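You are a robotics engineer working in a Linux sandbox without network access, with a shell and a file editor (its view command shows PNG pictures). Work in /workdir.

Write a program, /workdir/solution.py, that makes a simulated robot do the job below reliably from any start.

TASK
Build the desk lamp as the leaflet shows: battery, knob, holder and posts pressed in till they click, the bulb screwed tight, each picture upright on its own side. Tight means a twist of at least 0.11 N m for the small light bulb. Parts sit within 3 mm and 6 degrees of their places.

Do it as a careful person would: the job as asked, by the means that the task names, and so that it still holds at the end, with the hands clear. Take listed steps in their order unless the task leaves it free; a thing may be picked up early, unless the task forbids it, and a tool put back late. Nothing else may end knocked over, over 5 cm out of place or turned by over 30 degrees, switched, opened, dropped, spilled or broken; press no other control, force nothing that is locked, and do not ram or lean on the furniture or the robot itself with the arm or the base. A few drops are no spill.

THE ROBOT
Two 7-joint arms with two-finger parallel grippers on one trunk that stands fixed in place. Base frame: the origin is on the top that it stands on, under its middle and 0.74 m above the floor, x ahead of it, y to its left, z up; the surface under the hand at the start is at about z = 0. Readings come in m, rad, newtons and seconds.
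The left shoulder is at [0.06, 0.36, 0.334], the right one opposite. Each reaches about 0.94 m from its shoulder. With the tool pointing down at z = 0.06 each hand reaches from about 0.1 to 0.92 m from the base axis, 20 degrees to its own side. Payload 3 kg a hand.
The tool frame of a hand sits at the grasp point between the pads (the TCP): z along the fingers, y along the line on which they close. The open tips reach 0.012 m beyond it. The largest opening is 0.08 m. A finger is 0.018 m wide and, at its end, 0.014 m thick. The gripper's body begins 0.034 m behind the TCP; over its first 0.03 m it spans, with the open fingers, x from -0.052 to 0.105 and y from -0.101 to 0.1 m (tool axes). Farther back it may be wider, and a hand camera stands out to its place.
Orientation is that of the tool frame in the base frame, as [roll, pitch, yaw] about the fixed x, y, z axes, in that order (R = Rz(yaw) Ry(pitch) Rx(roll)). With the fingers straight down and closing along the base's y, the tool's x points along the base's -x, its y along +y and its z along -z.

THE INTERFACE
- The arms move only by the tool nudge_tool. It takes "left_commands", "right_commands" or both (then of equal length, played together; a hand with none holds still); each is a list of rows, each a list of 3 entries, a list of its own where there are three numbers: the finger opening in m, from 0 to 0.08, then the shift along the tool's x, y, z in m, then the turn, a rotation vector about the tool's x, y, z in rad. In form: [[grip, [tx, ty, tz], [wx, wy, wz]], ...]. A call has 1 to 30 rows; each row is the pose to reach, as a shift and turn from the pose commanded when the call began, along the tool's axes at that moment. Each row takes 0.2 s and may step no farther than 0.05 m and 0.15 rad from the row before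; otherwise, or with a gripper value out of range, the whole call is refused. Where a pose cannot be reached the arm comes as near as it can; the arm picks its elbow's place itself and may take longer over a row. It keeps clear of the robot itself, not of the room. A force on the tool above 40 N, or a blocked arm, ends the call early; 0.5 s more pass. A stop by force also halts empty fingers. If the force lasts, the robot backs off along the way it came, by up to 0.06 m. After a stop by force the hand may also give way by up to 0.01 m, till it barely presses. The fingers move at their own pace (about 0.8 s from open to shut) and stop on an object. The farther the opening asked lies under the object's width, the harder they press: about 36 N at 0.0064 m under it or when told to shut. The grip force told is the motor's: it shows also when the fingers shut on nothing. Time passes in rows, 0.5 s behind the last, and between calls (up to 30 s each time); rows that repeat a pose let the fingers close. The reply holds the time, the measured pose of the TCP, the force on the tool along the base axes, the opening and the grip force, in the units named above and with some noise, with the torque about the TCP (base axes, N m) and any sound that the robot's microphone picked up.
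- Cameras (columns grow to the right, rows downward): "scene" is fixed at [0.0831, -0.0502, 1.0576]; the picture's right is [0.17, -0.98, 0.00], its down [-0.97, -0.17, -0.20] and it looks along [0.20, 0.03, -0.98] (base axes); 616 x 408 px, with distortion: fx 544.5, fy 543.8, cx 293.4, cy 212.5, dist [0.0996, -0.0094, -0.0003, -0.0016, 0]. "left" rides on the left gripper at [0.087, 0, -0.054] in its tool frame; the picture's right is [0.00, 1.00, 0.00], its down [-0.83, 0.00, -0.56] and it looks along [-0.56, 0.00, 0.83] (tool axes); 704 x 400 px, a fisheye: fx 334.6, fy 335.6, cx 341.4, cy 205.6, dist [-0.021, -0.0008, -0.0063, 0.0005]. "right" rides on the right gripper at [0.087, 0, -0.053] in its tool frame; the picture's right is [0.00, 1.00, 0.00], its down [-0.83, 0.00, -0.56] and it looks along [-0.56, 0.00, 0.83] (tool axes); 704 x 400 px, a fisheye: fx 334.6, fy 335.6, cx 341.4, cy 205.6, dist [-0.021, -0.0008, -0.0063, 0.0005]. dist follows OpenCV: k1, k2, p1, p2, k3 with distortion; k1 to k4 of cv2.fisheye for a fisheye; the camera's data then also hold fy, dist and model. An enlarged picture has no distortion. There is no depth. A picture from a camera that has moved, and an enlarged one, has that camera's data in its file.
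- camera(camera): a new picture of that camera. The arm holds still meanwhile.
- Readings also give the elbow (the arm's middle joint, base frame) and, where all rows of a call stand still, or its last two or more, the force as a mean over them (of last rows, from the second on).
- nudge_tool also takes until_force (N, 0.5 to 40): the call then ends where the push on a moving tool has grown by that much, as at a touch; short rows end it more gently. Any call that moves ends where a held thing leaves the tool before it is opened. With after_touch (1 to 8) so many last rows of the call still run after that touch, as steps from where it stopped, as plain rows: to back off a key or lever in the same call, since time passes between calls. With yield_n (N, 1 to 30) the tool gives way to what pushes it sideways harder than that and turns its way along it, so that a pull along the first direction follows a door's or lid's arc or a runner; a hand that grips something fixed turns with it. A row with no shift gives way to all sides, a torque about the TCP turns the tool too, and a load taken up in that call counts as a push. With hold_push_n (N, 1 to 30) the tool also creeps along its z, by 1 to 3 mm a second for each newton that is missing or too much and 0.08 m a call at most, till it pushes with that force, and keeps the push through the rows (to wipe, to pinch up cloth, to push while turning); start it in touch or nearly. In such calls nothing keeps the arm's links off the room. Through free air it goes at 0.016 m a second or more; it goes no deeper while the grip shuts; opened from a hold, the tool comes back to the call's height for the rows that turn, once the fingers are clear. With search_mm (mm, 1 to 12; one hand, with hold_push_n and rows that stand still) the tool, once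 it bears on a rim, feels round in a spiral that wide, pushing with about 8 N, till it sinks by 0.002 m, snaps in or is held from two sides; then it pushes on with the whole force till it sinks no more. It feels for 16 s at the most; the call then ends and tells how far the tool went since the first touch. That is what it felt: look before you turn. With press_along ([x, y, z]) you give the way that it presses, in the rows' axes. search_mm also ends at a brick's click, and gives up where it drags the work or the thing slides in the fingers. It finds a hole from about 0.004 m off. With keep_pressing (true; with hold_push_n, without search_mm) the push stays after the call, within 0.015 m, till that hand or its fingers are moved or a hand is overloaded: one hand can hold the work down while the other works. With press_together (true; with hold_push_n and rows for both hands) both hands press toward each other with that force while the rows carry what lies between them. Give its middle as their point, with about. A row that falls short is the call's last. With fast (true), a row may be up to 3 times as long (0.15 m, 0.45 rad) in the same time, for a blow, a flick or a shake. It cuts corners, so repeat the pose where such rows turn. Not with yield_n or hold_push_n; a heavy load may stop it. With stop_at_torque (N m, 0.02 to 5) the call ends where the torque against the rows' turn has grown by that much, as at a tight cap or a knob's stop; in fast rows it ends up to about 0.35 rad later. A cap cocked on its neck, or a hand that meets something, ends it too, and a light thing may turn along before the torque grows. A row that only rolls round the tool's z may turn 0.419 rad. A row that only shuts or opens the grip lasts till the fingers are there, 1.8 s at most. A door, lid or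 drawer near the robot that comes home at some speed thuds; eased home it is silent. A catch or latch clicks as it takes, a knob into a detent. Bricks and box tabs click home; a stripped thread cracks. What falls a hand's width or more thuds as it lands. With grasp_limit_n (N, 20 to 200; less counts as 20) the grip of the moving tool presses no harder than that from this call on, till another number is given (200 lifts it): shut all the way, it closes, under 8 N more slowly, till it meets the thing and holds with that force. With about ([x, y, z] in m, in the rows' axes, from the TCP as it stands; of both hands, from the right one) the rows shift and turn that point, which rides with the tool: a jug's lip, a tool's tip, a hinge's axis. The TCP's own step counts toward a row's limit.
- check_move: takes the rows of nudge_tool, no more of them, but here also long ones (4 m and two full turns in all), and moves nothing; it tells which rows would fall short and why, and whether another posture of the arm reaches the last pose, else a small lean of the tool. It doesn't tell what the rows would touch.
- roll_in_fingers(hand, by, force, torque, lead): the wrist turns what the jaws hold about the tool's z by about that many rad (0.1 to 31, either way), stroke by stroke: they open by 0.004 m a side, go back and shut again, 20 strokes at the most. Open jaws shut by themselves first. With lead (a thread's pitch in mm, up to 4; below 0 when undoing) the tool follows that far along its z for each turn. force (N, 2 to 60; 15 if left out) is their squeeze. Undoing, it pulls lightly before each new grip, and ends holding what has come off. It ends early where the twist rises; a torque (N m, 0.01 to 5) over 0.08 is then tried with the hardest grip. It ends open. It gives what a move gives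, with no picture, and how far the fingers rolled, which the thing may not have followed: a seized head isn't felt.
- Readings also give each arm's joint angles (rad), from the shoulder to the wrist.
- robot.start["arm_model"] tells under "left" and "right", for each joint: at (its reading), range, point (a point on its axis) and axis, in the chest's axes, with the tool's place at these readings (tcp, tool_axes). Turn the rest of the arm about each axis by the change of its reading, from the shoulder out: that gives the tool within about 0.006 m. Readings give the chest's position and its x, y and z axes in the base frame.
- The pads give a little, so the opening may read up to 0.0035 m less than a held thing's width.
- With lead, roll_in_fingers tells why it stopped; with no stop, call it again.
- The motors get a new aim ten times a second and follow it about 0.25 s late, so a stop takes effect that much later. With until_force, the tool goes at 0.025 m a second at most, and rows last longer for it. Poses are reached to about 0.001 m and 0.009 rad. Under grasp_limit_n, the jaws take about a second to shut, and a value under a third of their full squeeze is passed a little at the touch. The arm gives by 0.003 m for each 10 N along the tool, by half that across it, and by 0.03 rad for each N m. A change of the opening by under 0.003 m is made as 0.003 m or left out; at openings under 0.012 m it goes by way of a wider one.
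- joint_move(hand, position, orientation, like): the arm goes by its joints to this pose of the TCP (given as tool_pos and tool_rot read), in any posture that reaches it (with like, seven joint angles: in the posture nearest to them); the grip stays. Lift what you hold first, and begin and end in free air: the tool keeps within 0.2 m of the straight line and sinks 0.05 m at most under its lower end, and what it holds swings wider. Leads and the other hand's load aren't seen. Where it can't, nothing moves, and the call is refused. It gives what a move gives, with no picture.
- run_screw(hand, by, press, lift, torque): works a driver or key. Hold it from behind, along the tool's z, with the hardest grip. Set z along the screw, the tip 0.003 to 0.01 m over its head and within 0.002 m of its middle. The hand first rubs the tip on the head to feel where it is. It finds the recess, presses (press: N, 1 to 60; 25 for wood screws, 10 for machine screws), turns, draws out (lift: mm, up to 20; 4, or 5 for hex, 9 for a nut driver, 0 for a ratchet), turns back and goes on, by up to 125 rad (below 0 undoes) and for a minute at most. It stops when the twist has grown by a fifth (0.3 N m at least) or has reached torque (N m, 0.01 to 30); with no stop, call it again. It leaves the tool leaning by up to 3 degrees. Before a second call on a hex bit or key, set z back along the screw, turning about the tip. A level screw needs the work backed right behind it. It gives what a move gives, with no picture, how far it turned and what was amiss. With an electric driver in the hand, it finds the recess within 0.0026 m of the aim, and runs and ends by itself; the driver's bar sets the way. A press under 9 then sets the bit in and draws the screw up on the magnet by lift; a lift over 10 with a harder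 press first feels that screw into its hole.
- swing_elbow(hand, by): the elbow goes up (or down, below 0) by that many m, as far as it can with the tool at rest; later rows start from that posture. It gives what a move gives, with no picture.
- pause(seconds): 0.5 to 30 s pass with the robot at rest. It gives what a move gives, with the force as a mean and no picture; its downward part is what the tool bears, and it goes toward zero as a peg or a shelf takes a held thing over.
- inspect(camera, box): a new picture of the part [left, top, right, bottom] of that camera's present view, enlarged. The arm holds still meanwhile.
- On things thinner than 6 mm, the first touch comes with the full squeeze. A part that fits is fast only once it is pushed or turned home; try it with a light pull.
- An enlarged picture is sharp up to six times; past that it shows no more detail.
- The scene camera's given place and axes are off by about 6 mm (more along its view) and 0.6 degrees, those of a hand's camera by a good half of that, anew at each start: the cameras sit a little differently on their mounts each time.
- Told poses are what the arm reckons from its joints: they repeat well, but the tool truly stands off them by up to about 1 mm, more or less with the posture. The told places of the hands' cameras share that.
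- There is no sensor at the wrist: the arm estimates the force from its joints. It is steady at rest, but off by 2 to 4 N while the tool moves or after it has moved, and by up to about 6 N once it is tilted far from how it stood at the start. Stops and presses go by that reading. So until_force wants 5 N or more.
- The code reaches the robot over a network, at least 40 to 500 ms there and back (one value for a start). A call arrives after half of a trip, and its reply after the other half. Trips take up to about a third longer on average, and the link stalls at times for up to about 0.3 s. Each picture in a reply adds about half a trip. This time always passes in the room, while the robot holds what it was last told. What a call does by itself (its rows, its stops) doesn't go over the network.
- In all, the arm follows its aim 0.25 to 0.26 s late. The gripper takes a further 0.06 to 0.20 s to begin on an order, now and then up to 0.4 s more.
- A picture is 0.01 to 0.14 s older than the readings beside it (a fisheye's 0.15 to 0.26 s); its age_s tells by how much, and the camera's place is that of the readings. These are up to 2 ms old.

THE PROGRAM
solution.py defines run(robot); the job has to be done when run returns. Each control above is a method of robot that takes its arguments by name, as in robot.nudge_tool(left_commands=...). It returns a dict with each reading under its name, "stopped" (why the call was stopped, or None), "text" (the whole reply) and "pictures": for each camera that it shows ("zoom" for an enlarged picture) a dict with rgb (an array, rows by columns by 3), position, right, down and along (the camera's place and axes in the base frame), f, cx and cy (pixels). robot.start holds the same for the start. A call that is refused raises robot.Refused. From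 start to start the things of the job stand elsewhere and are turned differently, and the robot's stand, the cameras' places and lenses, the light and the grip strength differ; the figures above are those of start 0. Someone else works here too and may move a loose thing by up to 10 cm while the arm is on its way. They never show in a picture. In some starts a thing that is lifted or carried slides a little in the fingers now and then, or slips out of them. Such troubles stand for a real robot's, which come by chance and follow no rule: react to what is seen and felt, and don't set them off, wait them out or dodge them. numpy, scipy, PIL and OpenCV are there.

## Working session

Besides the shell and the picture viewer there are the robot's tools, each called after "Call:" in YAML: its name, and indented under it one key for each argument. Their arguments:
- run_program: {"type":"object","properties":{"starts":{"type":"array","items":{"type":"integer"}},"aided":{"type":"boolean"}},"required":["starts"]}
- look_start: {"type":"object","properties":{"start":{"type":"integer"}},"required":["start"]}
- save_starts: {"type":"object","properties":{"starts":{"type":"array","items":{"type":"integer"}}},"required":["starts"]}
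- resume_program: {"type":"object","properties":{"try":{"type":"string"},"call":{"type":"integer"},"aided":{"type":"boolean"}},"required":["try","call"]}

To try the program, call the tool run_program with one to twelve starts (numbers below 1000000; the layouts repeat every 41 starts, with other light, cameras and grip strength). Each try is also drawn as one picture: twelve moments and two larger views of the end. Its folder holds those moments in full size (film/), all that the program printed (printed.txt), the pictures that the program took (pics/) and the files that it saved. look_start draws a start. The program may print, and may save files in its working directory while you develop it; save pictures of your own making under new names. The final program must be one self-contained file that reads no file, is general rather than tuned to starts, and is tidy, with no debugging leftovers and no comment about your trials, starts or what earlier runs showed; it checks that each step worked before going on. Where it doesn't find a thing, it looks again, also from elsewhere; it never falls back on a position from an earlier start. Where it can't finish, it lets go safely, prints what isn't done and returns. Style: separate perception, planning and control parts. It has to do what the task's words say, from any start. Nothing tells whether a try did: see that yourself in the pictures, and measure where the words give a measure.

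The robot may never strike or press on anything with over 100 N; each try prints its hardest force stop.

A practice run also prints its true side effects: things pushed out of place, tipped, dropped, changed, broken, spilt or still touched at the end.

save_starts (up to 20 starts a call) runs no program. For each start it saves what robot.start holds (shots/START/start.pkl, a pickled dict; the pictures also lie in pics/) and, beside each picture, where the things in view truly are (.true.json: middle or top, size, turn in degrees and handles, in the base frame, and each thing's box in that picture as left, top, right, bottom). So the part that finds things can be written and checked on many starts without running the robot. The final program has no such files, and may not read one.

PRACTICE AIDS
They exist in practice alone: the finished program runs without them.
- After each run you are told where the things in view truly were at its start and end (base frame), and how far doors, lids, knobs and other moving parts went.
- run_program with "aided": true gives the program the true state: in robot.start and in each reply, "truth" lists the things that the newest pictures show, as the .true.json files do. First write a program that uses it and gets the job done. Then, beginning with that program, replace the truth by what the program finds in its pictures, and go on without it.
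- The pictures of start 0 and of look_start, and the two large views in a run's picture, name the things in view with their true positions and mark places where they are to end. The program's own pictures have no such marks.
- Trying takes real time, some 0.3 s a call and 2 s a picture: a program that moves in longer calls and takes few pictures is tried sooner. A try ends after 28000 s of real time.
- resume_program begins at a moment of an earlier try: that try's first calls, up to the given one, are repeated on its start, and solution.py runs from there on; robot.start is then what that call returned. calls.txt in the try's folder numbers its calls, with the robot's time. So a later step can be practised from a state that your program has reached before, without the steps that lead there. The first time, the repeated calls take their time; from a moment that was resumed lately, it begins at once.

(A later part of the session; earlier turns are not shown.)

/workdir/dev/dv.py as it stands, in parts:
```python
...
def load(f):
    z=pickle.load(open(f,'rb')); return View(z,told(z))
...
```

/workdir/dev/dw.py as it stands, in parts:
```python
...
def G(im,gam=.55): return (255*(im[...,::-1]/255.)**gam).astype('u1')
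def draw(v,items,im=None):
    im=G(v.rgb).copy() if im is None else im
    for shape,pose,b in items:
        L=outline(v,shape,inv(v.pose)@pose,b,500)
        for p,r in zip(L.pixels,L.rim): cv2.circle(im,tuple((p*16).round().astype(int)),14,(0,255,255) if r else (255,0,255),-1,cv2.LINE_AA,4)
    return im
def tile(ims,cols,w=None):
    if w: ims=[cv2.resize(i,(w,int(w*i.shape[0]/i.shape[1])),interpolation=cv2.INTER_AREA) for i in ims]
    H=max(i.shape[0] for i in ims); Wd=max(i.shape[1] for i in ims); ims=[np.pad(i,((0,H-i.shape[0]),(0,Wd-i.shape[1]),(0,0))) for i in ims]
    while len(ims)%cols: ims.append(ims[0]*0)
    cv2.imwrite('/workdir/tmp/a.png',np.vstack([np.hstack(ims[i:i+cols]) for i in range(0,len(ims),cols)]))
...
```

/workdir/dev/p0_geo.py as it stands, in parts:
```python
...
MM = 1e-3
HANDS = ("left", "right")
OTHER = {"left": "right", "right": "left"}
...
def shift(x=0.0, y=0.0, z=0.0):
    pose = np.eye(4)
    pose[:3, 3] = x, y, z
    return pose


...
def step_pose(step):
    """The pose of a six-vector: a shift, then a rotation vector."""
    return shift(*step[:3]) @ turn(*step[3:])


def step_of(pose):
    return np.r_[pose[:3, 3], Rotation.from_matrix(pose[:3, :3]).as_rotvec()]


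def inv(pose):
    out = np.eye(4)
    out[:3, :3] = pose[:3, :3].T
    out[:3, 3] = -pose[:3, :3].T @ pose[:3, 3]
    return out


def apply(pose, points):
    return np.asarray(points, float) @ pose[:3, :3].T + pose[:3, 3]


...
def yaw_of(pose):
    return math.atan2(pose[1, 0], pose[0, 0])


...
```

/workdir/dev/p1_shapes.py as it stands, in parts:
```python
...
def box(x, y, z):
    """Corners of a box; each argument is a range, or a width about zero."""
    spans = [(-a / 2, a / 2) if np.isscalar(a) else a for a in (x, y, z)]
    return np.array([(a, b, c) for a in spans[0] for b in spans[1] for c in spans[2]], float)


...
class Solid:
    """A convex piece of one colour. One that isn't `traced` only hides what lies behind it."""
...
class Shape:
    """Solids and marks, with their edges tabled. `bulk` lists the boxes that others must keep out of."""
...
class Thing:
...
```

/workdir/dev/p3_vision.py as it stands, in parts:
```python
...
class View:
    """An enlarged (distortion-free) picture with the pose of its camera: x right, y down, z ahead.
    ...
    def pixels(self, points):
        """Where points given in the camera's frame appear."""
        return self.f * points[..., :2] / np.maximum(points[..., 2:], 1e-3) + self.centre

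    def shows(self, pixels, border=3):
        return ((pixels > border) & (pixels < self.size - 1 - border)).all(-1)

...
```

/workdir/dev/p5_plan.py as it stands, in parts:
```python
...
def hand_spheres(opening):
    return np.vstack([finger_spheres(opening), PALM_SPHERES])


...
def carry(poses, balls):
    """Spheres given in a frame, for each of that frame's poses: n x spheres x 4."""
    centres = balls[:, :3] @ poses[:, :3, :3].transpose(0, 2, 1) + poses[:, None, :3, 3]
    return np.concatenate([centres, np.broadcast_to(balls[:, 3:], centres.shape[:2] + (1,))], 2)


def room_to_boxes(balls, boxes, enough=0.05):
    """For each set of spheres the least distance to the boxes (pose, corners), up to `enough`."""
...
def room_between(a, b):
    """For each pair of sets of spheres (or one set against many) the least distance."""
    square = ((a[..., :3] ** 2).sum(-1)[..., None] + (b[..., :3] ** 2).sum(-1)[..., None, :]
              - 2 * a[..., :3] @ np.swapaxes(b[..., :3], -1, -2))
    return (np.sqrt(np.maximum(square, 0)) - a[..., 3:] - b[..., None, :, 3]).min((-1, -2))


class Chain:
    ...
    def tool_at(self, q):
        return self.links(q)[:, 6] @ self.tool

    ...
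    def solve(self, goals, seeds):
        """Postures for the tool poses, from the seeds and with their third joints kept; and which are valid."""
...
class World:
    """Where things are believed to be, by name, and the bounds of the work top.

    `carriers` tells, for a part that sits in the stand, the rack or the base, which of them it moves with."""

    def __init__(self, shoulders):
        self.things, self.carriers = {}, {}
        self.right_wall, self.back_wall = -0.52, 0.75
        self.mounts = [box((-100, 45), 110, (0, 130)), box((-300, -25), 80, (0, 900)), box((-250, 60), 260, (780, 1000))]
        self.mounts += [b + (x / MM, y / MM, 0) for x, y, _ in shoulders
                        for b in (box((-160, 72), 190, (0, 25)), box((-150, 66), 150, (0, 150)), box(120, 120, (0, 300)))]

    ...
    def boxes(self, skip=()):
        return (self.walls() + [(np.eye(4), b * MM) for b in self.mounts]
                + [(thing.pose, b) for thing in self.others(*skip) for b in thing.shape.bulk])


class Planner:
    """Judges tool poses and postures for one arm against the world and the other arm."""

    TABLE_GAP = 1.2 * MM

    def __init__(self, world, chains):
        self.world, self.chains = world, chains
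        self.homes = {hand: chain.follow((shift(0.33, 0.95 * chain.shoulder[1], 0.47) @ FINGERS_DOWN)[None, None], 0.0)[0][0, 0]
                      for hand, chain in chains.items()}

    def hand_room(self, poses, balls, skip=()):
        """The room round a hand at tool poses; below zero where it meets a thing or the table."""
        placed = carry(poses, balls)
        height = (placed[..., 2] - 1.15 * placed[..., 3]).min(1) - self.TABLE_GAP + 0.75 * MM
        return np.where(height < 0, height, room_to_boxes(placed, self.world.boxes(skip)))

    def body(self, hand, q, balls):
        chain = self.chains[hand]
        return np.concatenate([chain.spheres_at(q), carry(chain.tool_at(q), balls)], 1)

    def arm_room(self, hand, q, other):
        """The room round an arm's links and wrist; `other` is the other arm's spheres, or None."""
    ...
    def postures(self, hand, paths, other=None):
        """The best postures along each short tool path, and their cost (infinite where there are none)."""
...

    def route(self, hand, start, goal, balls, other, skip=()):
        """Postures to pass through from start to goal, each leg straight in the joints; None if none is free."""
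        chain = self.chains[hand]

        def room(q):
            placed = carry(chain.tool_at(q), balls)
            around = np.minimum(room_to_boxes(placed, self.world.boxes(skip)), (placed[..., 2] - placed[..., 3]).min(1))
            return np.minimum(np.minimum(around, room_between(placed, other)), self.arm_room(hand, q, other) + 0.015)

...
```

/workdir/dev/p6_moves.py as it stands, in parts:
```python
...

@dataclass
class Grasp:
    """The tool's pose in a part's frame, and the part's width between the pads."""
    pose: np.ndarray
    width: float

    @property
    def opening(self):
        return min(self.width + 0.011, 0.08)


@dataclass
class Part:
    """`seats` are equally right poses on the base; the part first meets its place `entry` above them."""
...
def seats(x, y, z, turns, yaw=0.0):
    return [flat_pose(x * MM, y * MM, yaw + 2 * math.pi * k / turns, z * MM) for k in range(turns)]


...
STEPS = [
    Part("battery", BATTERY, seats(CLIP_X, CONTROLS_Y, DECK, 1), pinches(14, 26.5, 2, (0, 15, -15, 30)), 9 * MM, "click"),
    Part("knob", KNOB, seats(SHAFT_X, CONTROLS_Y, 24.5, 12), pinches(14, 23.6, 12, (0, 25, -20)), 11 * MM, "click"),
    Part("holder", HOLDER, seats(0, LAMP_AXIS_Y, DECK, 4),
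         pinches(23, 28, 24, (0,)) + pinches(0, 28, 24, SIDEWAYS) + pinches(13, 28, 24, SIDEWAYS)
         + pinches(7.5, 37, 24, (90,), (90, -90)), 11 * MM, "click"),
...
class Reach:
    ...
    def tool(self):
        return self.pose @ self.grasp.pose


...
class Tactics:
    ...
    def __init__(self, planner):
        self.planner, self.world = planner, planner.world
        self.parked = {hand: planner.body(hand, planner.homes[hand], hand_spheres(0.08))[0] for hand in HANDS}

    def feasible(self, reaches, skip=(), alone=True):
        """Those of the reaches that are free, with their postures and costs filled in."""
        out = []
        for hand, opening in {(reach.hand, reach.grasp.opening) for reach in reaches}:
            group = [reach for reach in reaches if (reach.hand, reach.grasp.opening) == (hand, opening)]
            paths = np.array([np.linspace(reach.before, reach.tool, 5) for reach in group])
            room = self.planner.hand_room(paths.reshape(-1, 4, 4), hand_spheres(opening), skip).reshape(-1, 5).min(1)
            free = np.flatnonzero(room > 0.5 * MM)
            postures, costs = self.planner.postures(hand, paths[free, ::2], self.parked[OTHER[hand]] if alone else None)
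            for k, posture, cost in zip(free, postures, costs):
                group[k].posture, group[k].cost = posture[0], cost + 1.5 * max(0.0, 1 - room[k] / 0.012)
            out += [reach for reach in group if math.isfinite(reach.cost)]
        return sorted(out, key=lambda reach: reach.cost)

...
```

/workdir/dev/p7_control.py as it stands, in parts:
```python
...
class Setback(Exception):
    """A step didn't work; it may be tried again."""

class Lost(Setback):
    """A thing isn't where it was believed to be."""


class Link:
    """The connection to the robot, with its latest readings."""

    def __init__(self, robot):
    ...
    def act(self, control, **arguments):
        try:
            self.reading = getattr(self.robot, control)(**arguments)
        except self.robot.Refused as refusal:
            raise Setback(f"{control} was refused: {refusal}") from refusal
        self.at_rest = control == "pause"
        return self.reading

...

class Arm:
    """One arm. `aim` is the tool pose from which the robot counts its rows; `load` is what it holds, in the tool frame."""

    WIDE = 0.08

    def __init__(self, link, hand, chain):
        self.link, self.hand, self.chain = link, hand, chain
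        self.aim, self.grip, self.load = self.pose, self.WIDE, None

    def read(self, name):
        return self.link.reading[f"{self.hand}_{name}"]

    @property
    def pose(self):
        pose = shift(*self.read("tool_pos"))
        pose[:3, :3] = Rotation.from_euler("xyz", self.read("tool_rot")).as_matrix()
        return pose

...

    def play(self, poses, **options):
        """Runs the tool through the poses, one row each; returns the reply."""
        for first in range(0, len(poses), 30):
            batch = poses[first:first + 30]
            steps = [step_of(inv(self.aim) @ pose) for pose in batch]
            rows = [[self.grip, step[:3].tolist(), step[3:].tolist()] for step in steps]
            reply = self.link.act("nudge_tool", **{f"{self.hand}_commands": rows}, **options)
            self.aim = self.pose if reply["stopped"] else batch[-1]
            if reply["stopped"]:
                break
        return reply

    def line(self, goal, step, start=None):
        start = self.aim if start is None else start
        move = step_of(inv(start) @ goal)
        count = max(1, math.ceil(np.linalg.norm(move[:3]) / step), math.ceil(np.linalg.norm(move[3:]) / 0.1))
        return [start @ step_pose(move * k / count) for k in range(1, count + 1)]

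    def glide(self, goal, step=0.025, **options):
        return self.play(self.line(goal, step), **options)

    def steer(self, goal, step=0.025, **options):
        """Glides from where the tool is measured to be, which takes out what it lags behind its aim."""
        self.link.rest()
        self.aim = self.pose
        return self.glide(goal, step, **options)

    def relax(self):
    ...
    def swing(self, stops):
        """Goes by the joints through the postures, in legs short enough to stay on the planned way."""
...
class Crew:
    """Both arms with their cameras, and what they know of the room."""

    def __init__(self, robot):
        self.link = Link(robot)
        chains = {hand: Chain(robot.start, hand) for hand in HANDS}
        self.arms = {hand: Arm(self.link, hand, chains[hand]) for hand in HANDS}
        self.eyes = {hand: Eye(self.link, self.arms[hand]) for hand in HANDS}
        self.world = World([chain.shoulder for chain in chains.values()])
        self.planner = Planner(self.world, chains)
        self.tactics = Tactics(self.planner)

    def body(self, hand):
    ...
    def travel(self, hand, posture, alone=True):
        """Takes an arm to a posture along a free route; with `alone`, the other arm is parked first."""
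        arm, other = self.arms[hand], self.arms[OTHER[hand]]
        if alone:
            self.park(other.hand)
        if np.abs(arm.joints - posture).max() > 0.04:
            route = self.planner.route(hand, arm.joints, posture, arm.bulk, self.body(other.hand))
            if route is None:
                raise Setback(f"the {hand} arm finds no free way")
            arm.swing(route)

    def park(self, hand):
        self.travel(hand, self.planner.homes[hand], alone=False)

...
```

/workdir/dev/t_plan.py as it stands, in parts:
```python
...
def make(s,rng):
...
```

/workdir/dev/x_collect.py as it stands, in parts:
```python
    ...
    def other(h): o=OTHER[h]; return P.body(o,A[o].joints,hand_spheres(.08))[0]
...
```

```bash
cd /workdir/dev; mkdir -p old; cp p*.py x_debug.py old/; python3 - <<'EOF'
s=open('p5_plan.py').read()
i=s.index('    def route(self, hand')
s=s[:i]+'''    def route(self, hand, start, goal, balls, other):
        """A free way between two postures that passes high over the table, or None."""
        chain = self.chains[hand]

        def height(q):
            placed = carry(chain.tool_at(q), balls)
            return (placed[..., 2] - placed[..., 3]).min(1)

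        def room(q):
            placed = carry(chain.tool_at(q), balls)
            around = np.minimum(room_to_boxes(placed, self.world.boxes()), room_between(placed, other))
            return np.minimum(around, self.arm_room(hand, q, other) + 0.015)

        def column(q, up_to):
            """How far the tool can rise straight from a posture toward a height, and its posture there."""
            rises = np.arange(0, max(up_to - height(q)[0], 0) + 0.02, 0.02)
            raised, valid = chain.solve(np.array([shift(z=rise) for rise in rises]) @ chain.tool_at(q), q)
            rooms = room(raised)
            valid &= (rooms > min(rooms[0] - 0.003, 0.012)) & (np.abs(raised[:, 6] - q[6]) < 0.3)
            last = max(int(np.argmin(np.r_[valid, False])) - 1, 0)
            return float(rises[last]), raised[last]

        def free(stops):
            ends = np.array([stops[0], stops[-1]])
            had, floor = room(ends), min(height(ends).min(), self.CRUISING) - 0.03
            for a, b in zip(stops, stops[1:]):
                q = np.linspace(a, b, 3 + int(np.abs((b - a) * (1, 1, 1, 1, 0.6, 0.6, 0.3)).max() / 0.025))
                wanted = np.minimum(0.025, (had - 0.002 + 0.04 * np.abs(q[:, None] - ends).max(2)).min(1))
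                if (height(q) < floor).any() or (room(q) < wanted).any():
                    return False
            return True

        if np.abs(goal - start).max() < 0.15 and free([start, goal]):
            return Route(0.0, [goal], 0.0)
        home = self.homes[hand]
        scatter = np.random.default_rng(0).normal(size=(80, 7)) * (0.5, 0.4, 0.3, 0.4, 0.5, 0.4, 0.6)
        detours = np.clip((start + goal + home) / 3 + scatter, chain.low + 0.2, chain.high - 0.2)
        columns = [(column(start, up_to), column(goal, up_to)) for up_to in self.CRUISING + np.array([0, 0.09, 0.18, -0.1])]
        for via in [[], [home], *detours[:, None]]:
            for (rise, first), (fall, last) in columns:
                if free([first, *via, last]):
                    return Route(rise, [*via, last], fall)
        return None
'''
s=s.replace('''class Planner:
    """Judges tool poses and postures for one arm against the world and the other arm."""

    TABLE_GAP = 1.2 * MM
''','''@dataclass
class Route:
    """Straight up by `rise`, by the joints through the postures `stops`, then straight down by `fall`."""
    rise: float
    stops: list
    fall: float


class Planner:
    """Judges tool poses and postures for one arm against the world and the other arm."""

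    TABLE_GAP, CRUISING = 1.2 * MM, 0.185
''')
open('p5_plan.py','w').write(s)

s=open('p6_moves.py').read()
s=s.replace('''        self.parked = {hand: planner.body(hand, planner.homes[hand], hand_spheres(0.08))[0] for hand in HANDS}
''','''        self.parked = {hand: planner.body(hand, planner.homes[hand], hand_spheres(0.08))[0] for hand in HANDS}
        self.tried = []

    def dislike(self, hand, tool):
        """The cost of reaching over to the other arm's side, and of doing again what has failed before."""
        across = -np.sign(self.planner.chains[hand].shoulder[1]) * tool[1, 3]
        repeats = sum(failed.hand == hand and np.abs(failed.tool - tool).max() < 0.05 for failed in self.tried)
        return 10 * max(0.0, across - 0.08) + 1.5 * repeats
''')
s=s.replace('''                group[k].posture, group[k].cost = posture[0], cost + 1.5 * max(0.0, 1 - room[k] / 0.012)
''','''                group[k].posture = posture[0]
                group[k].cost = cost + 1.5 * max(0.0, 1 - room[k] / 0.012) + self.dislike(hand, group[k].tool)
''')
open('p6_moves.py','w').write(s)
EOF
cat t_plan.py; cat dv.py | head -50; python3 -c "
import pickle,json,glob
print(open(sorted(glob.glob('/workdir/shots/1/pics/*scene.true.json'))[0]).read()[:1500])"
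```

```text
import pickle,json,sys,time
for _f in ['p0_geo','p1_shapes','p2_kit','p3_vision','p4_find','p5_plan','p6_moves']: exec(open(f'/workdir/dev/{_f}.py').read())
np.set_printoptions(precision=2,suppress=True,linewidth=170)
def tpose(t,z=0): return flat_pose(*t['centre'][:2],math.radians(t['yaw']),z)
def make(s,rng):
    st=pickle.load(open(f'/workdir/shots/{s}/start.pkl','rb')); T={}
    for c in ('scene','left','right'):
        for t in json.load(open(f'/workdir/shots/{s}/pics/000_{c}.true.json'))['things']: T[t['name']+(str(t['centre']) if 'post' in t['name'] else '')]=t
    import os
    f=f'/workdir/runs/008_start{s}/views.pkl'
    if os.path.exists(f): T.update(pickle.load(open(f,'rb'))[1])
    C={h:Chain(st,h) for h in HANDS}; W=World([c.shoulder for c in C.values()])
    def add(n,S,key,rest=np.eye(4),yaw=None):
        if key not in T: print('missing',key,end=' '); return
        t=T[key]; P=turn(z=math.radians(t['yaw']) if yaw is None else yaw)@rest
        W.put(n,Thing(S,shift(*(np.array(t['centre'])-apply(P,S.middle))[:2])@P))
    add('base',BASE,'lamp base'); add('stand',STAND,'lamp parts stand'); add('battery',BATTERY,'lamp battery'); add('knob',KNOB,'dimmer knob'); add('roof',ROOF,'lamp roof')
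    add('holder',HOLDER,'bulb holder',STANCES[HOLDER][0],rng.uniform(0,6.28)); add('bulb',BULB,'small light bulb',STANCES[BULB][0],rng.uniform(0,6.28))
    if 'stand' in W.things:
        for n,p in zip(POST_NAMES,STAND_PLACES): W.put(n,Thing(POST,W.things['stand'].pose@shift(*np.array(p)*MM)),'stand')
    else:
        for n,t in zip(POST_NAMES,[t for k,t in T.items() if 'post' in k]): W.put(n,Thing(POST,tpose(t,.018)),'stand')
    ps={n:t for n in PANELS for k,t in T.items() if n in k}
    for n,t in ps.items(): W.put(n,Thing(PANELS[n],tpose(t,.004)),'rack')
    if len(ps)==4: W.put('rack',Thing(RACK,flat_pose(*np.mean([t['centre'][:2] for t in ps.values()],0),math.radians(t['yaw']))))
    t=T['lamp leaflet']; W.put('leaflet',Thing(LEAFLET,tpose(t)@shift(0,-.093,.006)@turn(x=math.pi/3)))
    return W,Tactics(Planner(W,C))
if __name__=='__main__':
  for s in eval(sys.argv[1]):
    W,K=make(s,np.random.default_rng(s)); line=[]; t0=time.time()
    for part in STEPS:
        if part.name not in W.things: continue
        fin=K.final_grasps(part); txt=part.name[:6]+':'
        for it in range(3):
            r,ch=K.pick(part,W.things[part.name].pose,fin)
            if r is None: txt+='NOPICK'; break
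            txt+='%s%.1f'%(r.hand[0],r.cost)+('/%d°'%math.degrees(lean_of(r.tool@FINGERS_DOWN)) if lean_of(r.tool@FINGERS_DOWN)>.05 else '')
            W.take(part.name); h,g=r.hand,r.grasp
            if ch==2:
                p=K.resting_place(part,h,g,fin)
                if p is None: txt+='NOREST'; break
                W.put(part.name,Thing(part.shape,p.pose)); txt+='_'; continue
            if ch==1:
                m=K.meeting(part,h,g,fin)
                if m is None: txt+='NOMEET'; break
                txt+='(z%d,%.2f,%.1f)'%(g.pose[2,3]*1e3,m[1].tool[2,3],m[0].cost+m[1].cost); h,g=m[1].hand,m[1].grasp
            se=cheapest(K.seatings(part,h,[g])); txt+='>%.1f'%se.cost; break
        W.put(part.name,Thing(part.shape,W.things['base'].pose@part.seats[0]),'base'); line.append(txt)
    print(s,' '.join(line),'%.0fs'%(time.time()-t0),flush=True)
import pickle,json,glob,sys,time
for _f in ['p0_geo','p1_shapes','p2_kit','p3_vision','p4_find']: exec(open(f'/workdir/dev/{_f}.py').read())
np.set_printoptions(precision=2,suppress=True,linewidth=170)
def told(z):
    T=shift(*z['position']); T[:3,:3]=Rotation.from_matrix(np.c_[z['right'],z['down'],z['along']]).as_matrix(); return T
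def load(f):
    z=pickle.load(open(f,'rb')); return View(z,told(z))
def overlay(view,items,gain=1.8,im=None,k=1):
    if im is None:
        im=np.clip(view.rgb[...,::-1]*gain,0,255).astype('u1').copy()
        if k!=1: im=cv2.resize(im,None,fx=k,fy=k,interpolation=cv2.INTER_CUBIC)
    for shape,pose,*b in items:
        L=outline(view,shape,pose,b[0] if b else (),900)
        for p,r in zip(L.pixels,L.rim): cv2.circle(im,tuple((((p+.5)*k-.5)*16).round().astype(int)),12,(0,255,255) if r else (255,0,255),-1,cv2.LINE_AA,4)
    return im
def report(view,shape,pose,reach=1e-3,b=()):
    L=outline(view,shape,pose,b,1500); z=apply(pose,L.points)[:,2]
    off,cl=find_edges(view,L,max(2,reach*view.f/z.mean()))
    for e in np.unique(L.edge):
        m=(L.edge==e)&(cl>.5)
        if m.sum()>=4: print('  ',shape.edges[e,0]*1e3,shape.edges[e,1]*1e3,'rim' if L.rim[m][0] else '   ',m.sum(),'%.2f'%np.median(off[m]*z[m]/view.f*1e3))
def fit6(view,shape,T,spread=(.005,)*3+(.03,)*3,reaches=(5e-3,3e-3,1.5e-3,.7e-3,.4e-3,.4e-3),b=()):
    P=inv(view.pose)@T
    sd=0;x=adjust([Sighting(view,shape,lambda x:P@step_pose(x),list(b))],spread,reaches)
    return P@step_pose(x),x,sd
def tile(ims,cols,w=None):
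    if w: ims=[cv2.resize(i,(w,int(w*i.shape[0]/i.shape[1])),interpolation=cv2.INTER_AREA) for i in ims]
    ims=list(ims)
    while len(ims)%cols: ims.append(ims[0]*0)
    cv2.imwrite('/workdir/tmp/a.png',np.vstack([np.hstack(ims[i:i+cols]) for i in range(0,len(ims),cols)]))

def G(im,gam=.55): return (255*(im[...,::-1]/255.)**gam).astype('u1')
def dimfit(views,make,p0,T0,psd=None,reaches=(4e-3,2e-3,1e-3,.6e-3,.4e-3,.4e-3),per=(.4e-3,.4e-3,.4e-3,2e-3,2e-3,2e-3),tsd=(.01,.01,.01,.05,.05,.1),verbose=True):
    """fit dimensions p (mm), a shared pose, and small per-view pose errors"""
    from scipy.optimize import least_squares
    p0=np.array(p0,float); n=len(p0); psd=np.ones(n)*1.0 if psd is None else np.array(psd,float)
    x=np.zeros(n+6+6*len(views)); sd=np.r_[psd,tsd,np.tile(per,len(views))]
    def pose(x,k): return inv(views[k].pose)@T0@step_pose(x[n:n+6])@step_pose(x[n+6+6*k:n+12+6*k])
    for reach in reaches:
        S=make(*(p0+x[:n])); allp=np.vstack([q.points for q in S.pieces])
        D=[(np.vstack([q.points for q in make(*(p0+x[:n]+.01*np.eye(n)[i])).pieces])-allp)/.01 for i in range(n)]
        off0=np.cumsum([0]+[len(q.points) for q in S.pieces]); own=np.array([i for i,q in enumerate(S.pieces) for _ in q.edges])
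        def idx(e,w): 
            q=S.pieces[own[e]]; return off0[own[e]]+np.argmin(np.linalg.norm(q.points-S.edges[e,w],axis=1))
        F=[]
        for k,v in enumerate(views):
            P=pose(x,k); L=outline(v,S,P,(),1000)
            sc=v.f/apply(P,L.points)[:,2].mean(); w=float(np.clip(reach*sc,2,60))
            off,cl=find_edges(v,L,w)
            ia=np.array([idx(e,0) for e in L.edge]); ib=np.array([idx(e,1) for e in L.edge])
{"time_s": 0.0, "things": [{"name": "lamp base", "centre": [0.264, 0.076, 0.018], "size": [0.12, 0.18, 0.035], "yaw": 99.0, "tilt": 0, "foot_top_z": [0.0, 0.035], "box": [243, 199, 307, 290]}, {"name": "green tree panel", "centre": [0.413, 0.489, 0.059], "size": [0.071, 0.003, 0.109], "yaw": -95.0, "tilt": 1, "foot_top_z": [0.004, 0.113], "box": [47, 125, 102, 157]}, {"name": "blue rocket panel", "centre": [0.4, 0.326, 0.059], "size": [0.071, 0.003, 0.109], "yaw": -95.0, "tilt": 1, "foot_top_z": [0.004, 0.113], "box": [132, 141, 180, 171]}, {"name": "yellow star panel", "centre": [0.393, 0.244, 0.059], "size": [0.071, 0.003, 0.109], "yaw": -95.0, "tilt": 1, "foot_top_z": [0.004, 0.113], "box": [175, 149, 219, 178]}, {"name": "red heart panel", "centre": [0.404, 0.408, 0.059], "size": [0.071, 0.003, 0.109], "yaw": -95.0, "tilt": 1, "foot_top_z": [0.004, 0.113], "box": [89, 137, 141, 164]}, {"name": "lamp roof", "centre": [0.215, 0.332, 0.012], "size": [0.108, 0.108, 0.024], "yaw": 157.0, "tilt": 0, "foot_top_z": [0.0, 0.024], "box": [104, 219, 181, 291]}, {"name": "corner post", "centre": [0.438, -0.087, 0.072], "size": [0.016, 0.016, 0.13], "yaw": -90.0, "tilt": 0, "foot_top_z": [0.007, 0.137], "box": [358, 142, 374, 174]}, {"name": "corner post", "centre": [0.438, -0.139, 0.072], "size": [0.016, 0.016, 0.13], "yaw": -90.0, "tilt": 0, "foot_top_z":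 [0.007, 0.137], "box": [384, 145, 402, 176]}, {"name": "corner post", "centre": [0.438, -0.191, 0.072], "size": [0.016, 0.016, 0.
```

```bash
cd /workdir/dev; time python3 t_plan.py "range(0,13)" 2>&1 | cut -c1-330; cat > /tmp/t9.py <<'EOF'
import sys; sys.argv=['x']
exec(open('/workdir/dev/t_plan.py').read().split("if __name__")[0])
W,K=make(9,np.random.default_rng(9)); print(W.things['base'].pose[:3,3], math.degrees(yaw_of(W.things['base'].pose)))
part=STEPS[0]; P=W.things['base'].pose@part.seats[0]; print(P[:3,3])
for g in part.grasps:
    tool=P@g.pose; path=np.array([shift(z=.044)@tool,tool])
    print(tool[:3,0], tool[:3,2],'room',K.planner.hand_room(path,hand_spheres(g.opening),['battery'])*1e3,[ (h,K.planner.postures(h,path[None],K.parked[OTHER[h]])[1]) for h in HANDS])
EOF
python3 /tmp/t9.py
```

```text
0 batter:l2.6/14°>1.5 knob:r0.8>0.7 holder:l0.0(z0,0.17,0.7)>0.1 bulb:r1.1/14°_r0.0(z8,0.17,0.8)>0.2 post 1:r1.0>0.2 post 2:r1.5/15°>0.3 post 3:r2.2/15°>0.3 post 4:r1.6/15°>0.3 tree:l0.5>0.5 rocket:l0.4>0.1 star:l0.1>0.3 heart:l0.6>0.0 roof:r2.2>0.0 9s
missing lamp parts stand 1 batter:r1.1>1.3 knob:l0.2>1.3 holder:r0.7/15°(z0,0.17,0.5)>0.8 bulb:l0.0(z8,0.17,0.8)>0.0 post 1:r0.0>0.1 post 2:r0.0>0.2 post 3:r0.1>0.0 post 4:r0.3>0.4 tree:l0.4>0.8 rocket:l0.7>0.4 star:r1.6>0.3 heart:l0.6>0.6 roof:r4.0/19°>0.4 9s
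2 batter:l0.0>1.3 knob:l1.6>0.7 holder:NOPICK bulb:r0.1(z8,0.23,0.5)>0.2 post 1:r0.0>0.0 post 2:r0.0>0.7 post 3:r0.2>0.0 post 4:r0.4>0.4 tree:l0.7>0.5 rocket:l0.6>0.1 star:l0.3>0.2 heart:l0.7>0.0 roof:r0.8>0.2 7s
missing lamp parts stand 3 batter:l1.1>1.4 knob:l0.7>0.7 holder:l0.7_l0.8(z0,0.17,0.7)>0.1 bulb:r0.3_l0.7(z8,0.17,0.8)>0.0 post 1:r0.8>0.0 post 2:r1.0>0.0 post 3:r1.0>0.0 post 4:r0.9>0.0 tree:l0.0>0.0 rocket:l0.0>0.0 star:l0.0>0.0 heart:l0.1>0.0 roof:r1.6>0.0 10s
missing lamp parts stand 4 batter:r0.6>1.9 knob:r0.3>0.8 holder:l0.1(z0,0.17,0.7)>0.6 bulb:r0.1(z8,0.23,0.5)>0.6 post 1:l0.0>0.5 post 2:r0.0>0.1 post 3:r0.1>0.9 post 4:r0.3>0.1 tree:l0.7>0.3 rocket:l0.3>0.8 star:l0.0>0.3 heart:l0.6>0.8 roof:r3.2>0.5 9s
5 batter:r0.4>1.9 knob:r0.8>0.7 holder:l0.4(z0,0.17,0.7)>0.1 bulb:l0.0(z8,0.17,0.8)>0.0 post 1:l0.0>0.3 post 2:r0.1>0.0 post 3:r0.2>0.3 post 4:r0.3>0.0 tree:l0.4>0.1 rocket:l0.4>0.5 star:l0.2>0.1 heart:l0.5>0.5 roof:l1.8/25°>0.5 8s
6 batter:r0.2>1.7 knob:r0.0>1.0 holder:l0.2(z0,0.17,0.7)>0.1 bulb:l2.9(z8,0.17,0.8)>0.0 post 1:r0.0>0.0 post 2:r0.2>0.0 post 3:r0.4>0.0 post 4:r0.7>0.0 tree:l0.7>0.0 rocket:l2.1/14°>0.3 star:l1.5/14°>0.3 heart:l1.5/14°>0.3 roof:r1.8>0.0 8s
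missing lamp parts stand 7 batter:r0.1>1.3 knob:l0.3>0.7 holder:l0.1(z0,0.17,0.7)>0.4 bulb:l0.2(z8,0.17,0.8)>0.3 post 1:r0.0>0.5 post 2:r0.1>0.8 post 3:r0.3>0.0 post 4:r0.5>0.1 tree:l0.7/15°>1.1 rocket:l0.0>0.8 star:l0.0>0.6 heart:l0.1>0.4 roof:r3.9/19°>0.7 8s
8 batter:l0.2>1.3 knob:l2.1>0.7 holder:r0.4_r0.3(z0,0.17,0.7)>0.1 bulb:l3.8(z8,0.17,0.8)>0.0 post 1:r0.1>0.0 post 2:r0.4>0.0 post 3:r0.7>0.0 post 4:r0.9>0.0 tree:l0.1>0.0 rocket:l0.0>0.0 star:l0.0>0.0 heart:l0.1>0.0 roof:r2.3>0.0 10s
missing lamp parts stand 9 batter:r0.1NOREST knob:l1.3>1.4 holder:l0.2(z0,0.17,0.9)>0.2 bulb:r0.3(z8,0.23,0.5)>0.5 post 1:r0.0>0.0 post 2:r0.0>0.2 post 3:r0.0>0.7 post 4:l0.5>0.2 tree:l0.5>0.5 rocket:l0.5>1.4 star:l0.3>0.2 heart:l0.6>0.6 roof:l1.9/25°>0.5 21s
missing lamp parts stand 10 batter:r0.0>1.3 knob:l0.2>0.7 holder:r0.0(z0,0.17,0.7)>0.1 bulb:l2.1(z8,0.17,0.8)>0.0 post 1:l0.5>0.0 post 2:l1.0>0.0 post 3:r1.7/14°>0.3 post 4:r1.4/14°>0.3 tree:l0.4>0.0 rocket:l0.3>0.0 star:l0.1>0.0 heart:l0.5>0.0 roof:r2.0>0.0 8s
11 batter:l0.9>1.9 knob:r0.1>0.7 holder:l4.6/14°_l0.5(z0,0.17,0.7)>0.1 bulb:r0.4(z8,0.17,0.8)>0.3 post 1:r0.7>0.2 post 2:r1.4>0.0 post 3:r1.9/14°>0.3 post 4:r1.5/14°>0.3 tree:l0.2>0.5 rocket:l0.0>0.1 star:l0.0>0.5 heart:l0.1>0.0 roof:r2.3/19°>0.4 9s
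missing lamp parts stand 12 batter:r0.1>1.3 knob:r0.1>0.7 holder:r0.9(z0,0.17,0.7)>0.1 bulb:l1.3(z8,0.17,0.8)>0.0 post 1:l0.6>0.0 post 2:l1.1>0.0 post 3:r2.1/14°>0.3 post 4:r1.5/14°>0.3 tree:l0.7>0.0 rocket:l0.2>0.0 star:l0.0>0.0 heart:l0.5>0.0 roof:r2.2/20°>0.4 8s
missing lamp parts stand [0.17 0.02 0.  ] -72.0
[0.11 0.02 0.02]
[-0.31  0.95 -0.  ] [ 0. -0. -1.] room [-19.   -40.82] [('left', array([1.36])), ('right', array([0.92]))]
[-0.3   0.92  0.26] [-0.08  0.25 -0.97] room [-22.41 -36.76] [('left', array([1.52])), ('right', array([inf]))]
[-0.3   0.92 -0.26] [ 0.08 -0.25 -0.97] room [-22.41 -45.78] [('left', array([inf])), ('right', array([1.27]))]
[-0.27  0.82  0.5 ] [-0.15  0.48 -0.87] room [-28.8  -33.04] [('left', array([0.6])), ('right', array([0.37]))]
[ 0.31 -0.95 -0.  ] [-0.  0. -1.] room [-19.   -40.82] [('left', array([1.36])), ('right', array([0.92]))]
[ 0.3  -0.92  0.26] [ 0.08 -0.25 -0.97] room [-22.41 -45.78] [('left', array([inf])), ('right', array([1.27]))]
[ 0.3  -0.92 -0.26] [-0.08  0.25 -0.97] room [-22.41 -36.76] [('left', array([1.52])), ('right', array([inf]))]
[ 0.27 -0.82  0.5 ] [ 0.15 -0.48 -0.87] room [-28.8 -50.4] [('left', array([inf])), ('right', array([inf]))]
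real	2m4.615s
user	2m5.383s
sys	0m5.395s
```

```bash
cd /workdir; python3 - <<'EOF'
import json,glob,numpy as np
from PIL import Image
for s in range(20):
    T={}
    for c in ('scene','left','right'):
        try:
            for t in json.load(open(f'shots/{s}/pics/000_{c}.true.json'))['things']: T[t['name']]=t
        except Exception as e: pass
    b=T.get('lamp base'); print(s,b and (b['centre'][:2],b['yaw']),end='; ')
ims=[Image.open(f'shots/9/pics/000_scene.png').crop((150,200,450,408)).resize((750,520),Image.LANCZOS)]
import pickle,cv2
V=pickle.load(open('runs/008_start9/views.pkl','rb'))[0]
print(type(V),len(V), V[0].keys() if isinstance(V,list) and isinstance(V[0],dict) else V[0] if isinstance(V,list) and not isinstance(V[0],(tuple,list)) else '')
ims[0].point(lambda v:255*(v/255)**.6).save('tmp/a.png')
EOF
ls runs/008_start9 runs/008_start9/pics | head -60 | tr '\n' ' '
```

```text
0 ([0.305, 0.003], 52.0); 1 ([0.264, 0.076], 99.0); 2 ([0.399, 0.085], 65.0); 3 ([0.368, 0.014], -93.0); 4 ([0.303, 0.127], -87.0); 5 ([0.293, 0.072], -94.0); 6 ([0.429, 0.062], -168.0); 7 ([0.297, 0.08], 23.0); 8 ([0.405, -0.004], -94.0); 9 ([0.17, 0.018], -72.0); 10 ([0.415, 0.026], -104.0); 11 ([0.298, 0.016], 68.0); 12 ([0.357, 0.023], -89.0); 13 ([0.404, 0.0], 89.0); 14 ([0.336, 0.065], -90.0); 15 ([0.346, 0.1], -90.0); 16 ([0.388, 0.007], 64.0); 17 ([0.369, 0.089], 165.0); 18 ([0.3, 0.084], -93.0); 19 ([0.349, 0.017], -79.0); <class 'list'> 16 dict_keys(['name', 'hand', 'rgb', 'f', 'cx', 'cy', 'tool', 'told', 'mount', 'width'])
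runs/008_start9: calls.txt film film.png pics printed.txt solution.py views.pkl  runs/008_start9/pics: 000_left.json 000_left.png 000_right.json 000_right.png 000_scene.json 000_scene.png 009_zoom.json 009_zoom.png 012_zoom.json 012_zoom.png 013_right.json 013_right.png 018_zoom.json 018_zoom.png 022_zoom.json 022_zoom.png 026_zoom.json 026_zoom.png 030_zoom.json 030_zoom.png 033_zoom.json 033_zoom.png 037_zoom.json 037_zoom.png 042_zoom.json 042_zoom.png 046_zoom.json 046_zoom.png 047_left.json 047_left.png 052_zoom.json 052_zoom.png 056_zoom.json 056_zoom.png 061_zoom.json 061_zoom.png 065_zoom.json 065_zoom.png 069_zoom.json 069_zoom.png 073_zoom.json 073_zoom.png 
```

View /workdir/tmp/a.png

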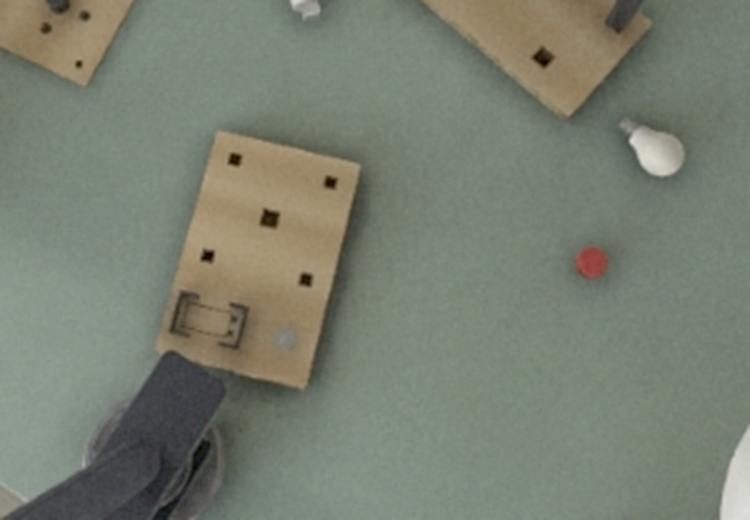

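```bash
cd /workdir/dev; cat > /tmp/t.py <<'EOF'
import sys; sys.argv=['x']
exec(open('/workdir/dev/dw.py').read())
ims=[]
for s in (9,1,5):
  V=pickle.load(open(f'/workdir/runs/008_start{s}/views.pkl','rb'))[0]
  for z in V:
    v=View(z,z['told']); p=apply(inv(v.pose),np.array([[0.02,0,0.06]])); px=v.pixels(p)
    if p[0,2]>0 and v.shows(px,30)[0]:
        im=G(v.rgb).copy()
        S=Shape(Solid(box((-100,45),110,(0,130))))
        im=draw(v,[(S,np.eye(4),[])],im); x,y=px[0].astype(int); im=np.pad(im,((200,200),(200,200),(0,0)))[y:y+400,x:x+400].copy()
        cv2.putText(im,'%d %s'%(s,z['name']),(5,20),0,.6,(255,255,255),2); print(s,z['name'],v.pose[:3,3]); ims.append(im)
tile(ims[:12],4,380)
EOF
python3 /tmp/t.py
```

```text
9 survey [ 0.33 -0.25  0.55]
9 survey [0.33 0.33 0.55]
1 survey [ 0.33 -0.25  0.55]
1 survey [0.33 0.33 0.55]
5 survey [ 0.33 -0.25  0.55]
5 survey [0.33 0.33 0.55]
```

View /workdir/tmp/a.png

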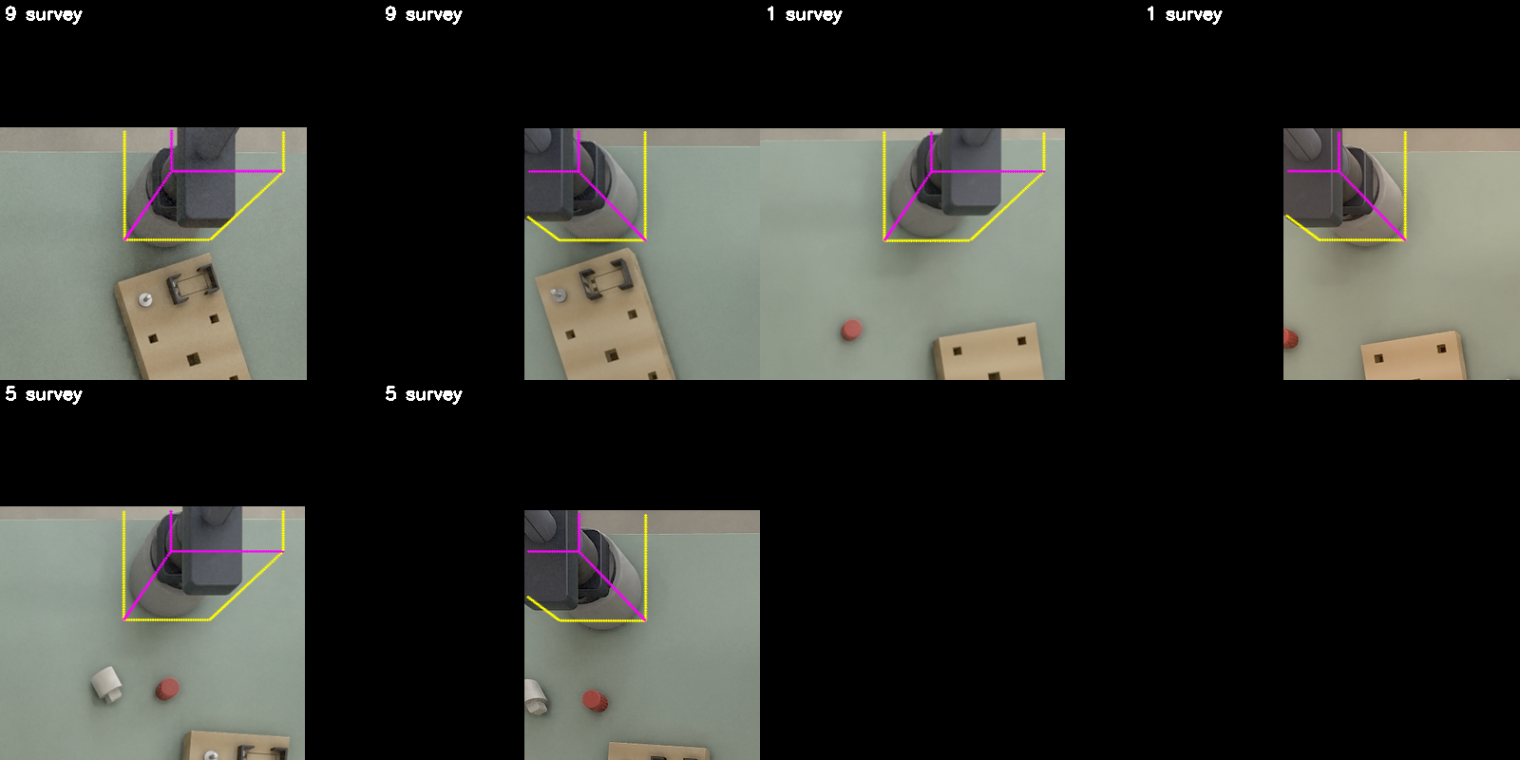

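```bash
cd /workdir/dev; cat > /tmp/t.py <<'EOF'
import sys; sys.argv=['x']
exec(open('/workdir/dev/dw.py').read())
ims=[]
V=pickle.load(open(f'/workdir/runs/008_start5/views.pkl','rb'))[0]
for z in V:
    v=View(z,z['told']); p=apply(inv(v.pose),np.array([[0.02,0,0.06]])); px=v.pixels(p)
    if p[0,2]>0 and v.shows(px,30)[0]:
        im=G(v.rgb).copy()
        for zz,c in ((0,(0,255,0)),(90,(0,0,255))):
          for x in range(-50,101,25):
            for y in range(-50,51,25):
                q=v.pixels(apply(inv(v.pose),np.array([[x,y,zz]])*MM))[0]; cv2.circle(im,tuple((q*16).round().astype(int)),12 if (x,y)!=(0,0) else 30,c,-1,cv2.LINE_AA,4)
        x,y=px[0].astype(int); im=np.pad(im,((100,100),(100,100),(0,0)))[y:y+200,x:x+200].copy(); ims.append(cv2.resize(im,None,fx=3.5,fy=3.5,interpolation=cv2.INTER_CUBIC))
tile(ims,2)
EOF
python3 /tmp/t.py
```

```text
(no output)
```

View /workdir/tmp/a.png

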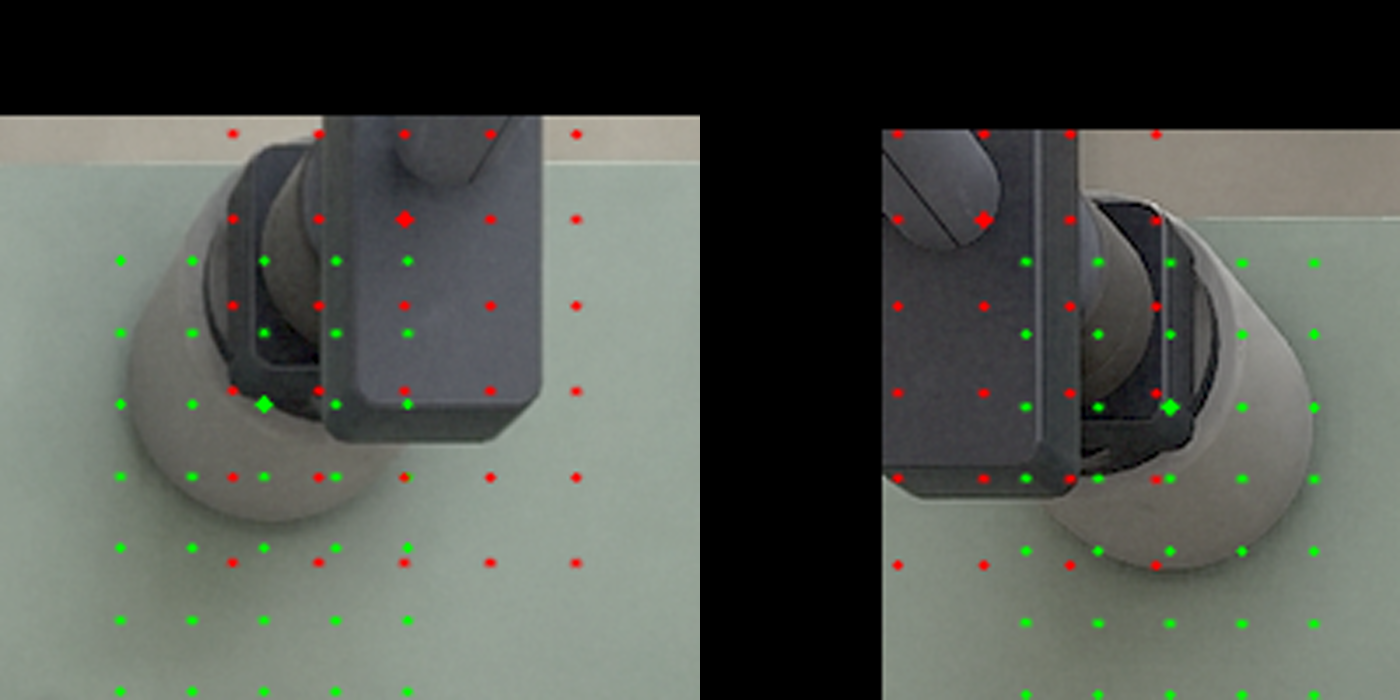

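```bash
cd /workdir/dev; python3 - <<'EOF'
s=open('p5_plan.py').read()
s=s.replace('''        self.mounts = [box((-100, 45), 110, (0, 130)), box((-300, -25), 80, (0, 900)), box((-250, 60), 260, (780, 1000))]
''','''        self.mounts = [box(100, 100, (0, 90)), box((-100, 84), 62, (88, 125)), box((-100, 28), 50, (0, 900)),
                       box((-250, 60), 260, (780, 1000))]
''')
s=s.replace('''        self.things, self.carriers = {}, {}
''','''        self.things, self.carriers, self.astray = {}, {}, set()
''')
s=s.replace('''    `carriers` tells, for a part that sits in the stand, the rack or the base, which of them it moves with."""''','''    `carriers` tells, for a part that sits in the stand, the rack or the base, which of them it moves with;
    `astray` names the things that have to be looked for again."""''')
open('p5_plan.py','w').write(s)

s=open('p7_control.py').read()
s=s.replace('''class Lost(Setback):
    """A thing isn't where it was believed to be."""
''','''class Lost(Setback):
    """The named thing isn't where it was believed to be."""

    def __init__(self, name, how="isn't where it was"):
        super().__init__(f"the {name} {how}")
        self.name = name
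''')
s=s.replace('''    """One arm. `aim` is the tool pose from which the robot counts its rows; `load` is what it holds, in the tool frame."""

    WIDE = 0.08
''','''    """One arm. `aim` is the tool pose from which the robot counts its rows.

    `part` is what it holds, and `load` that part's shape and pose in the tool frame."""

    WIDE, EMPTY = 0.08, 1.0 * MM
''')
s=s.replace('''        self.aim, self.grip, self.load = self.pose, self.WIDE, None
''','''        self.aim, self.grip = self.pose, self.WIDE
        self.part, self.load, self.held_width = None, None, 0.0
''')
i=s.index('    def play(self'); j=s.index('    def line(self')
s=s[:i]+'''    def hold(self, part, pose):
        self.part, self.load, self.held_width = part, Thing(part.shape, pose), self.width

    def forget_load(self):
        self.part = self.load = None

    def _check(self, reply, may_stop):
        """Makes sure after a move that the load is still there and that nothing stopped the arm unasked."""
        if self.part and self.width < max(self.held_width - 0.003, self.EMPTY):
            self.link.act("pause", seconds=1.0)
            self.held_width, name = self.width, self.part.name
            if self.width < self.EMPTY:
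                self.forget_load()
                raise Lost(name, "slipped out of the fingers")
        if reply["stopped"] and not may_stop:
            raise Setback(reply["stopped"])

    def play(self, poses, **options):
        """Runs the tool through the poses, one row each; returns whether it stopped short and what was heard."""
        heard = ""
        for first in range(0, len(poses), 30):
            batch = poses[first:first + 30]
            steps = [step_of(inv(self.aim) @ pose) for pose in batch]
            rows = [[self.grip, step[:3].tolist(), step[3:].tolist()] for step in steps]
            reply = self.link.act("nudge_tool", **{f"{self.hand}_commands": rows}, **options)
            self.aim = self.pose if reply["stopped"] else batch[-1]
            self._check(reply, "until_force" in options or "stop_at_torque" in options)
            heard += str(reply.get("heard") or "")
            if reply["stopped"]:
                break
        return Outcome(bool(reply["stopped"]), "snap" in heard or "click" in heard)

'''+s[j:]
s=s.replace('''returns whether it stopped short and what was heard."""''','''tells whether it stopped short and whether something clicked."""''')
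s=s.replace('''class Arm:
''','''@dataclass
class Outcome:
    stopped: bool
    clicked: bool


class Arm:
''')
s=s.replace('''                if reply["stopped"]:
                    raise Setback(reply["stopped"])


class Eye''','''                self._check(reply, False)


class Eye''')
s=s.replace('''    def line(self, goal, step, start=None):
        start = self.aim if start is None else start
        move = step_of(inv(start) @ goal)
        count = max(1, math.ceil(np.linalg.norm(move[:3]) / step), math.ceil(np.linalg.norm(move[3:]) / 0.1))
        return [start @ step_pose(move * k / count) for k in range(1, count + 1)]

    def glide(self, goal, step=0.025, **options):
        return self.play(self.line(goal, step), **options)
''','''    def glide(self, goal, step=0.025, **options):
        """Takes the tool straight to a pose, by `step` a row."""
        move = step_of(inv(self.aim) @ goal)
        count = max(1, math.ceil(np.linalg.norm(move[:3]) / step), math.ceil(np.linalg.norm(move[3:]) / 0.1))
        return self.play([self.aim @ step_pose(move * k / count) for k in range(1, count + 1)], **options)

    def rise(self, height, step=0.025):
        self.glide(shift(z=height) @ self.aim, step)
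''')
i=s.index('        if np.abs(arm.joints - posture).max() > 0.04:'); j=s.index('    def park(self')
s=s[:i]+'''        if np.abs(arm.joints - posture).max() < 0.04:
            return
        route = self.planner.route(hand, arm.joints, posture, arm.bulk, self.body(other.hand))
        if route is None:
            raise Setback(f"the {hand} arm finds no free way")
        if route.rise:
            arm.rise(route.rise, 0.03)
        arm.swing(route.stops)
        if route.fall and arm.glide(shift(z=-route.fall) @ arm.aim, until_force=self.BUMP).stopped:
            arm.rise(0.04)
            raise Setback(f"the {hand} hand met something on its way down")

'''+s[j:]
s=s.replace('''    """Both arms with their cameras, and what they know of the room."""
''','''    """Both arms with their cameras, and what they know of the room."""

    BUMP = 10.0
''')
open('p7_control.py','w').write(s)
EOF
sed -n 1,12p p7_control.py >/dev/null; grep -n "def spot" -A10 p4_find.py | head -3; cat /workdir/runs/013_start1/printed.txt | grep -i "EXP turn\|stopped" | cut -c1-200 | tail -12
```

```text
28:def spot(view, shape, around, radius, blockers=()):
29-    """The likeliest pose of a shape that rests within `radius` of a place."""
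30-    best = Find(0.0, None)
EXP turn angle 3.40 yaw 2.641 z 82.3 Fz 7.8 Mz -0.050 q7 1.58  
EXP turn angle 6.80 yaw 2.515 z 76.1 Fz 5.5 Mz 0.010 q7 1.71  
EXP turn angle 10.20 yaw 2.527 z 69.1 Fz 8.0 Mz 0.070 q7 1.69  
EXP turn angle 13.60 yaw 2.520 z 62.9 Fz 6.3 Mz -0.010 q7 1.70  
```

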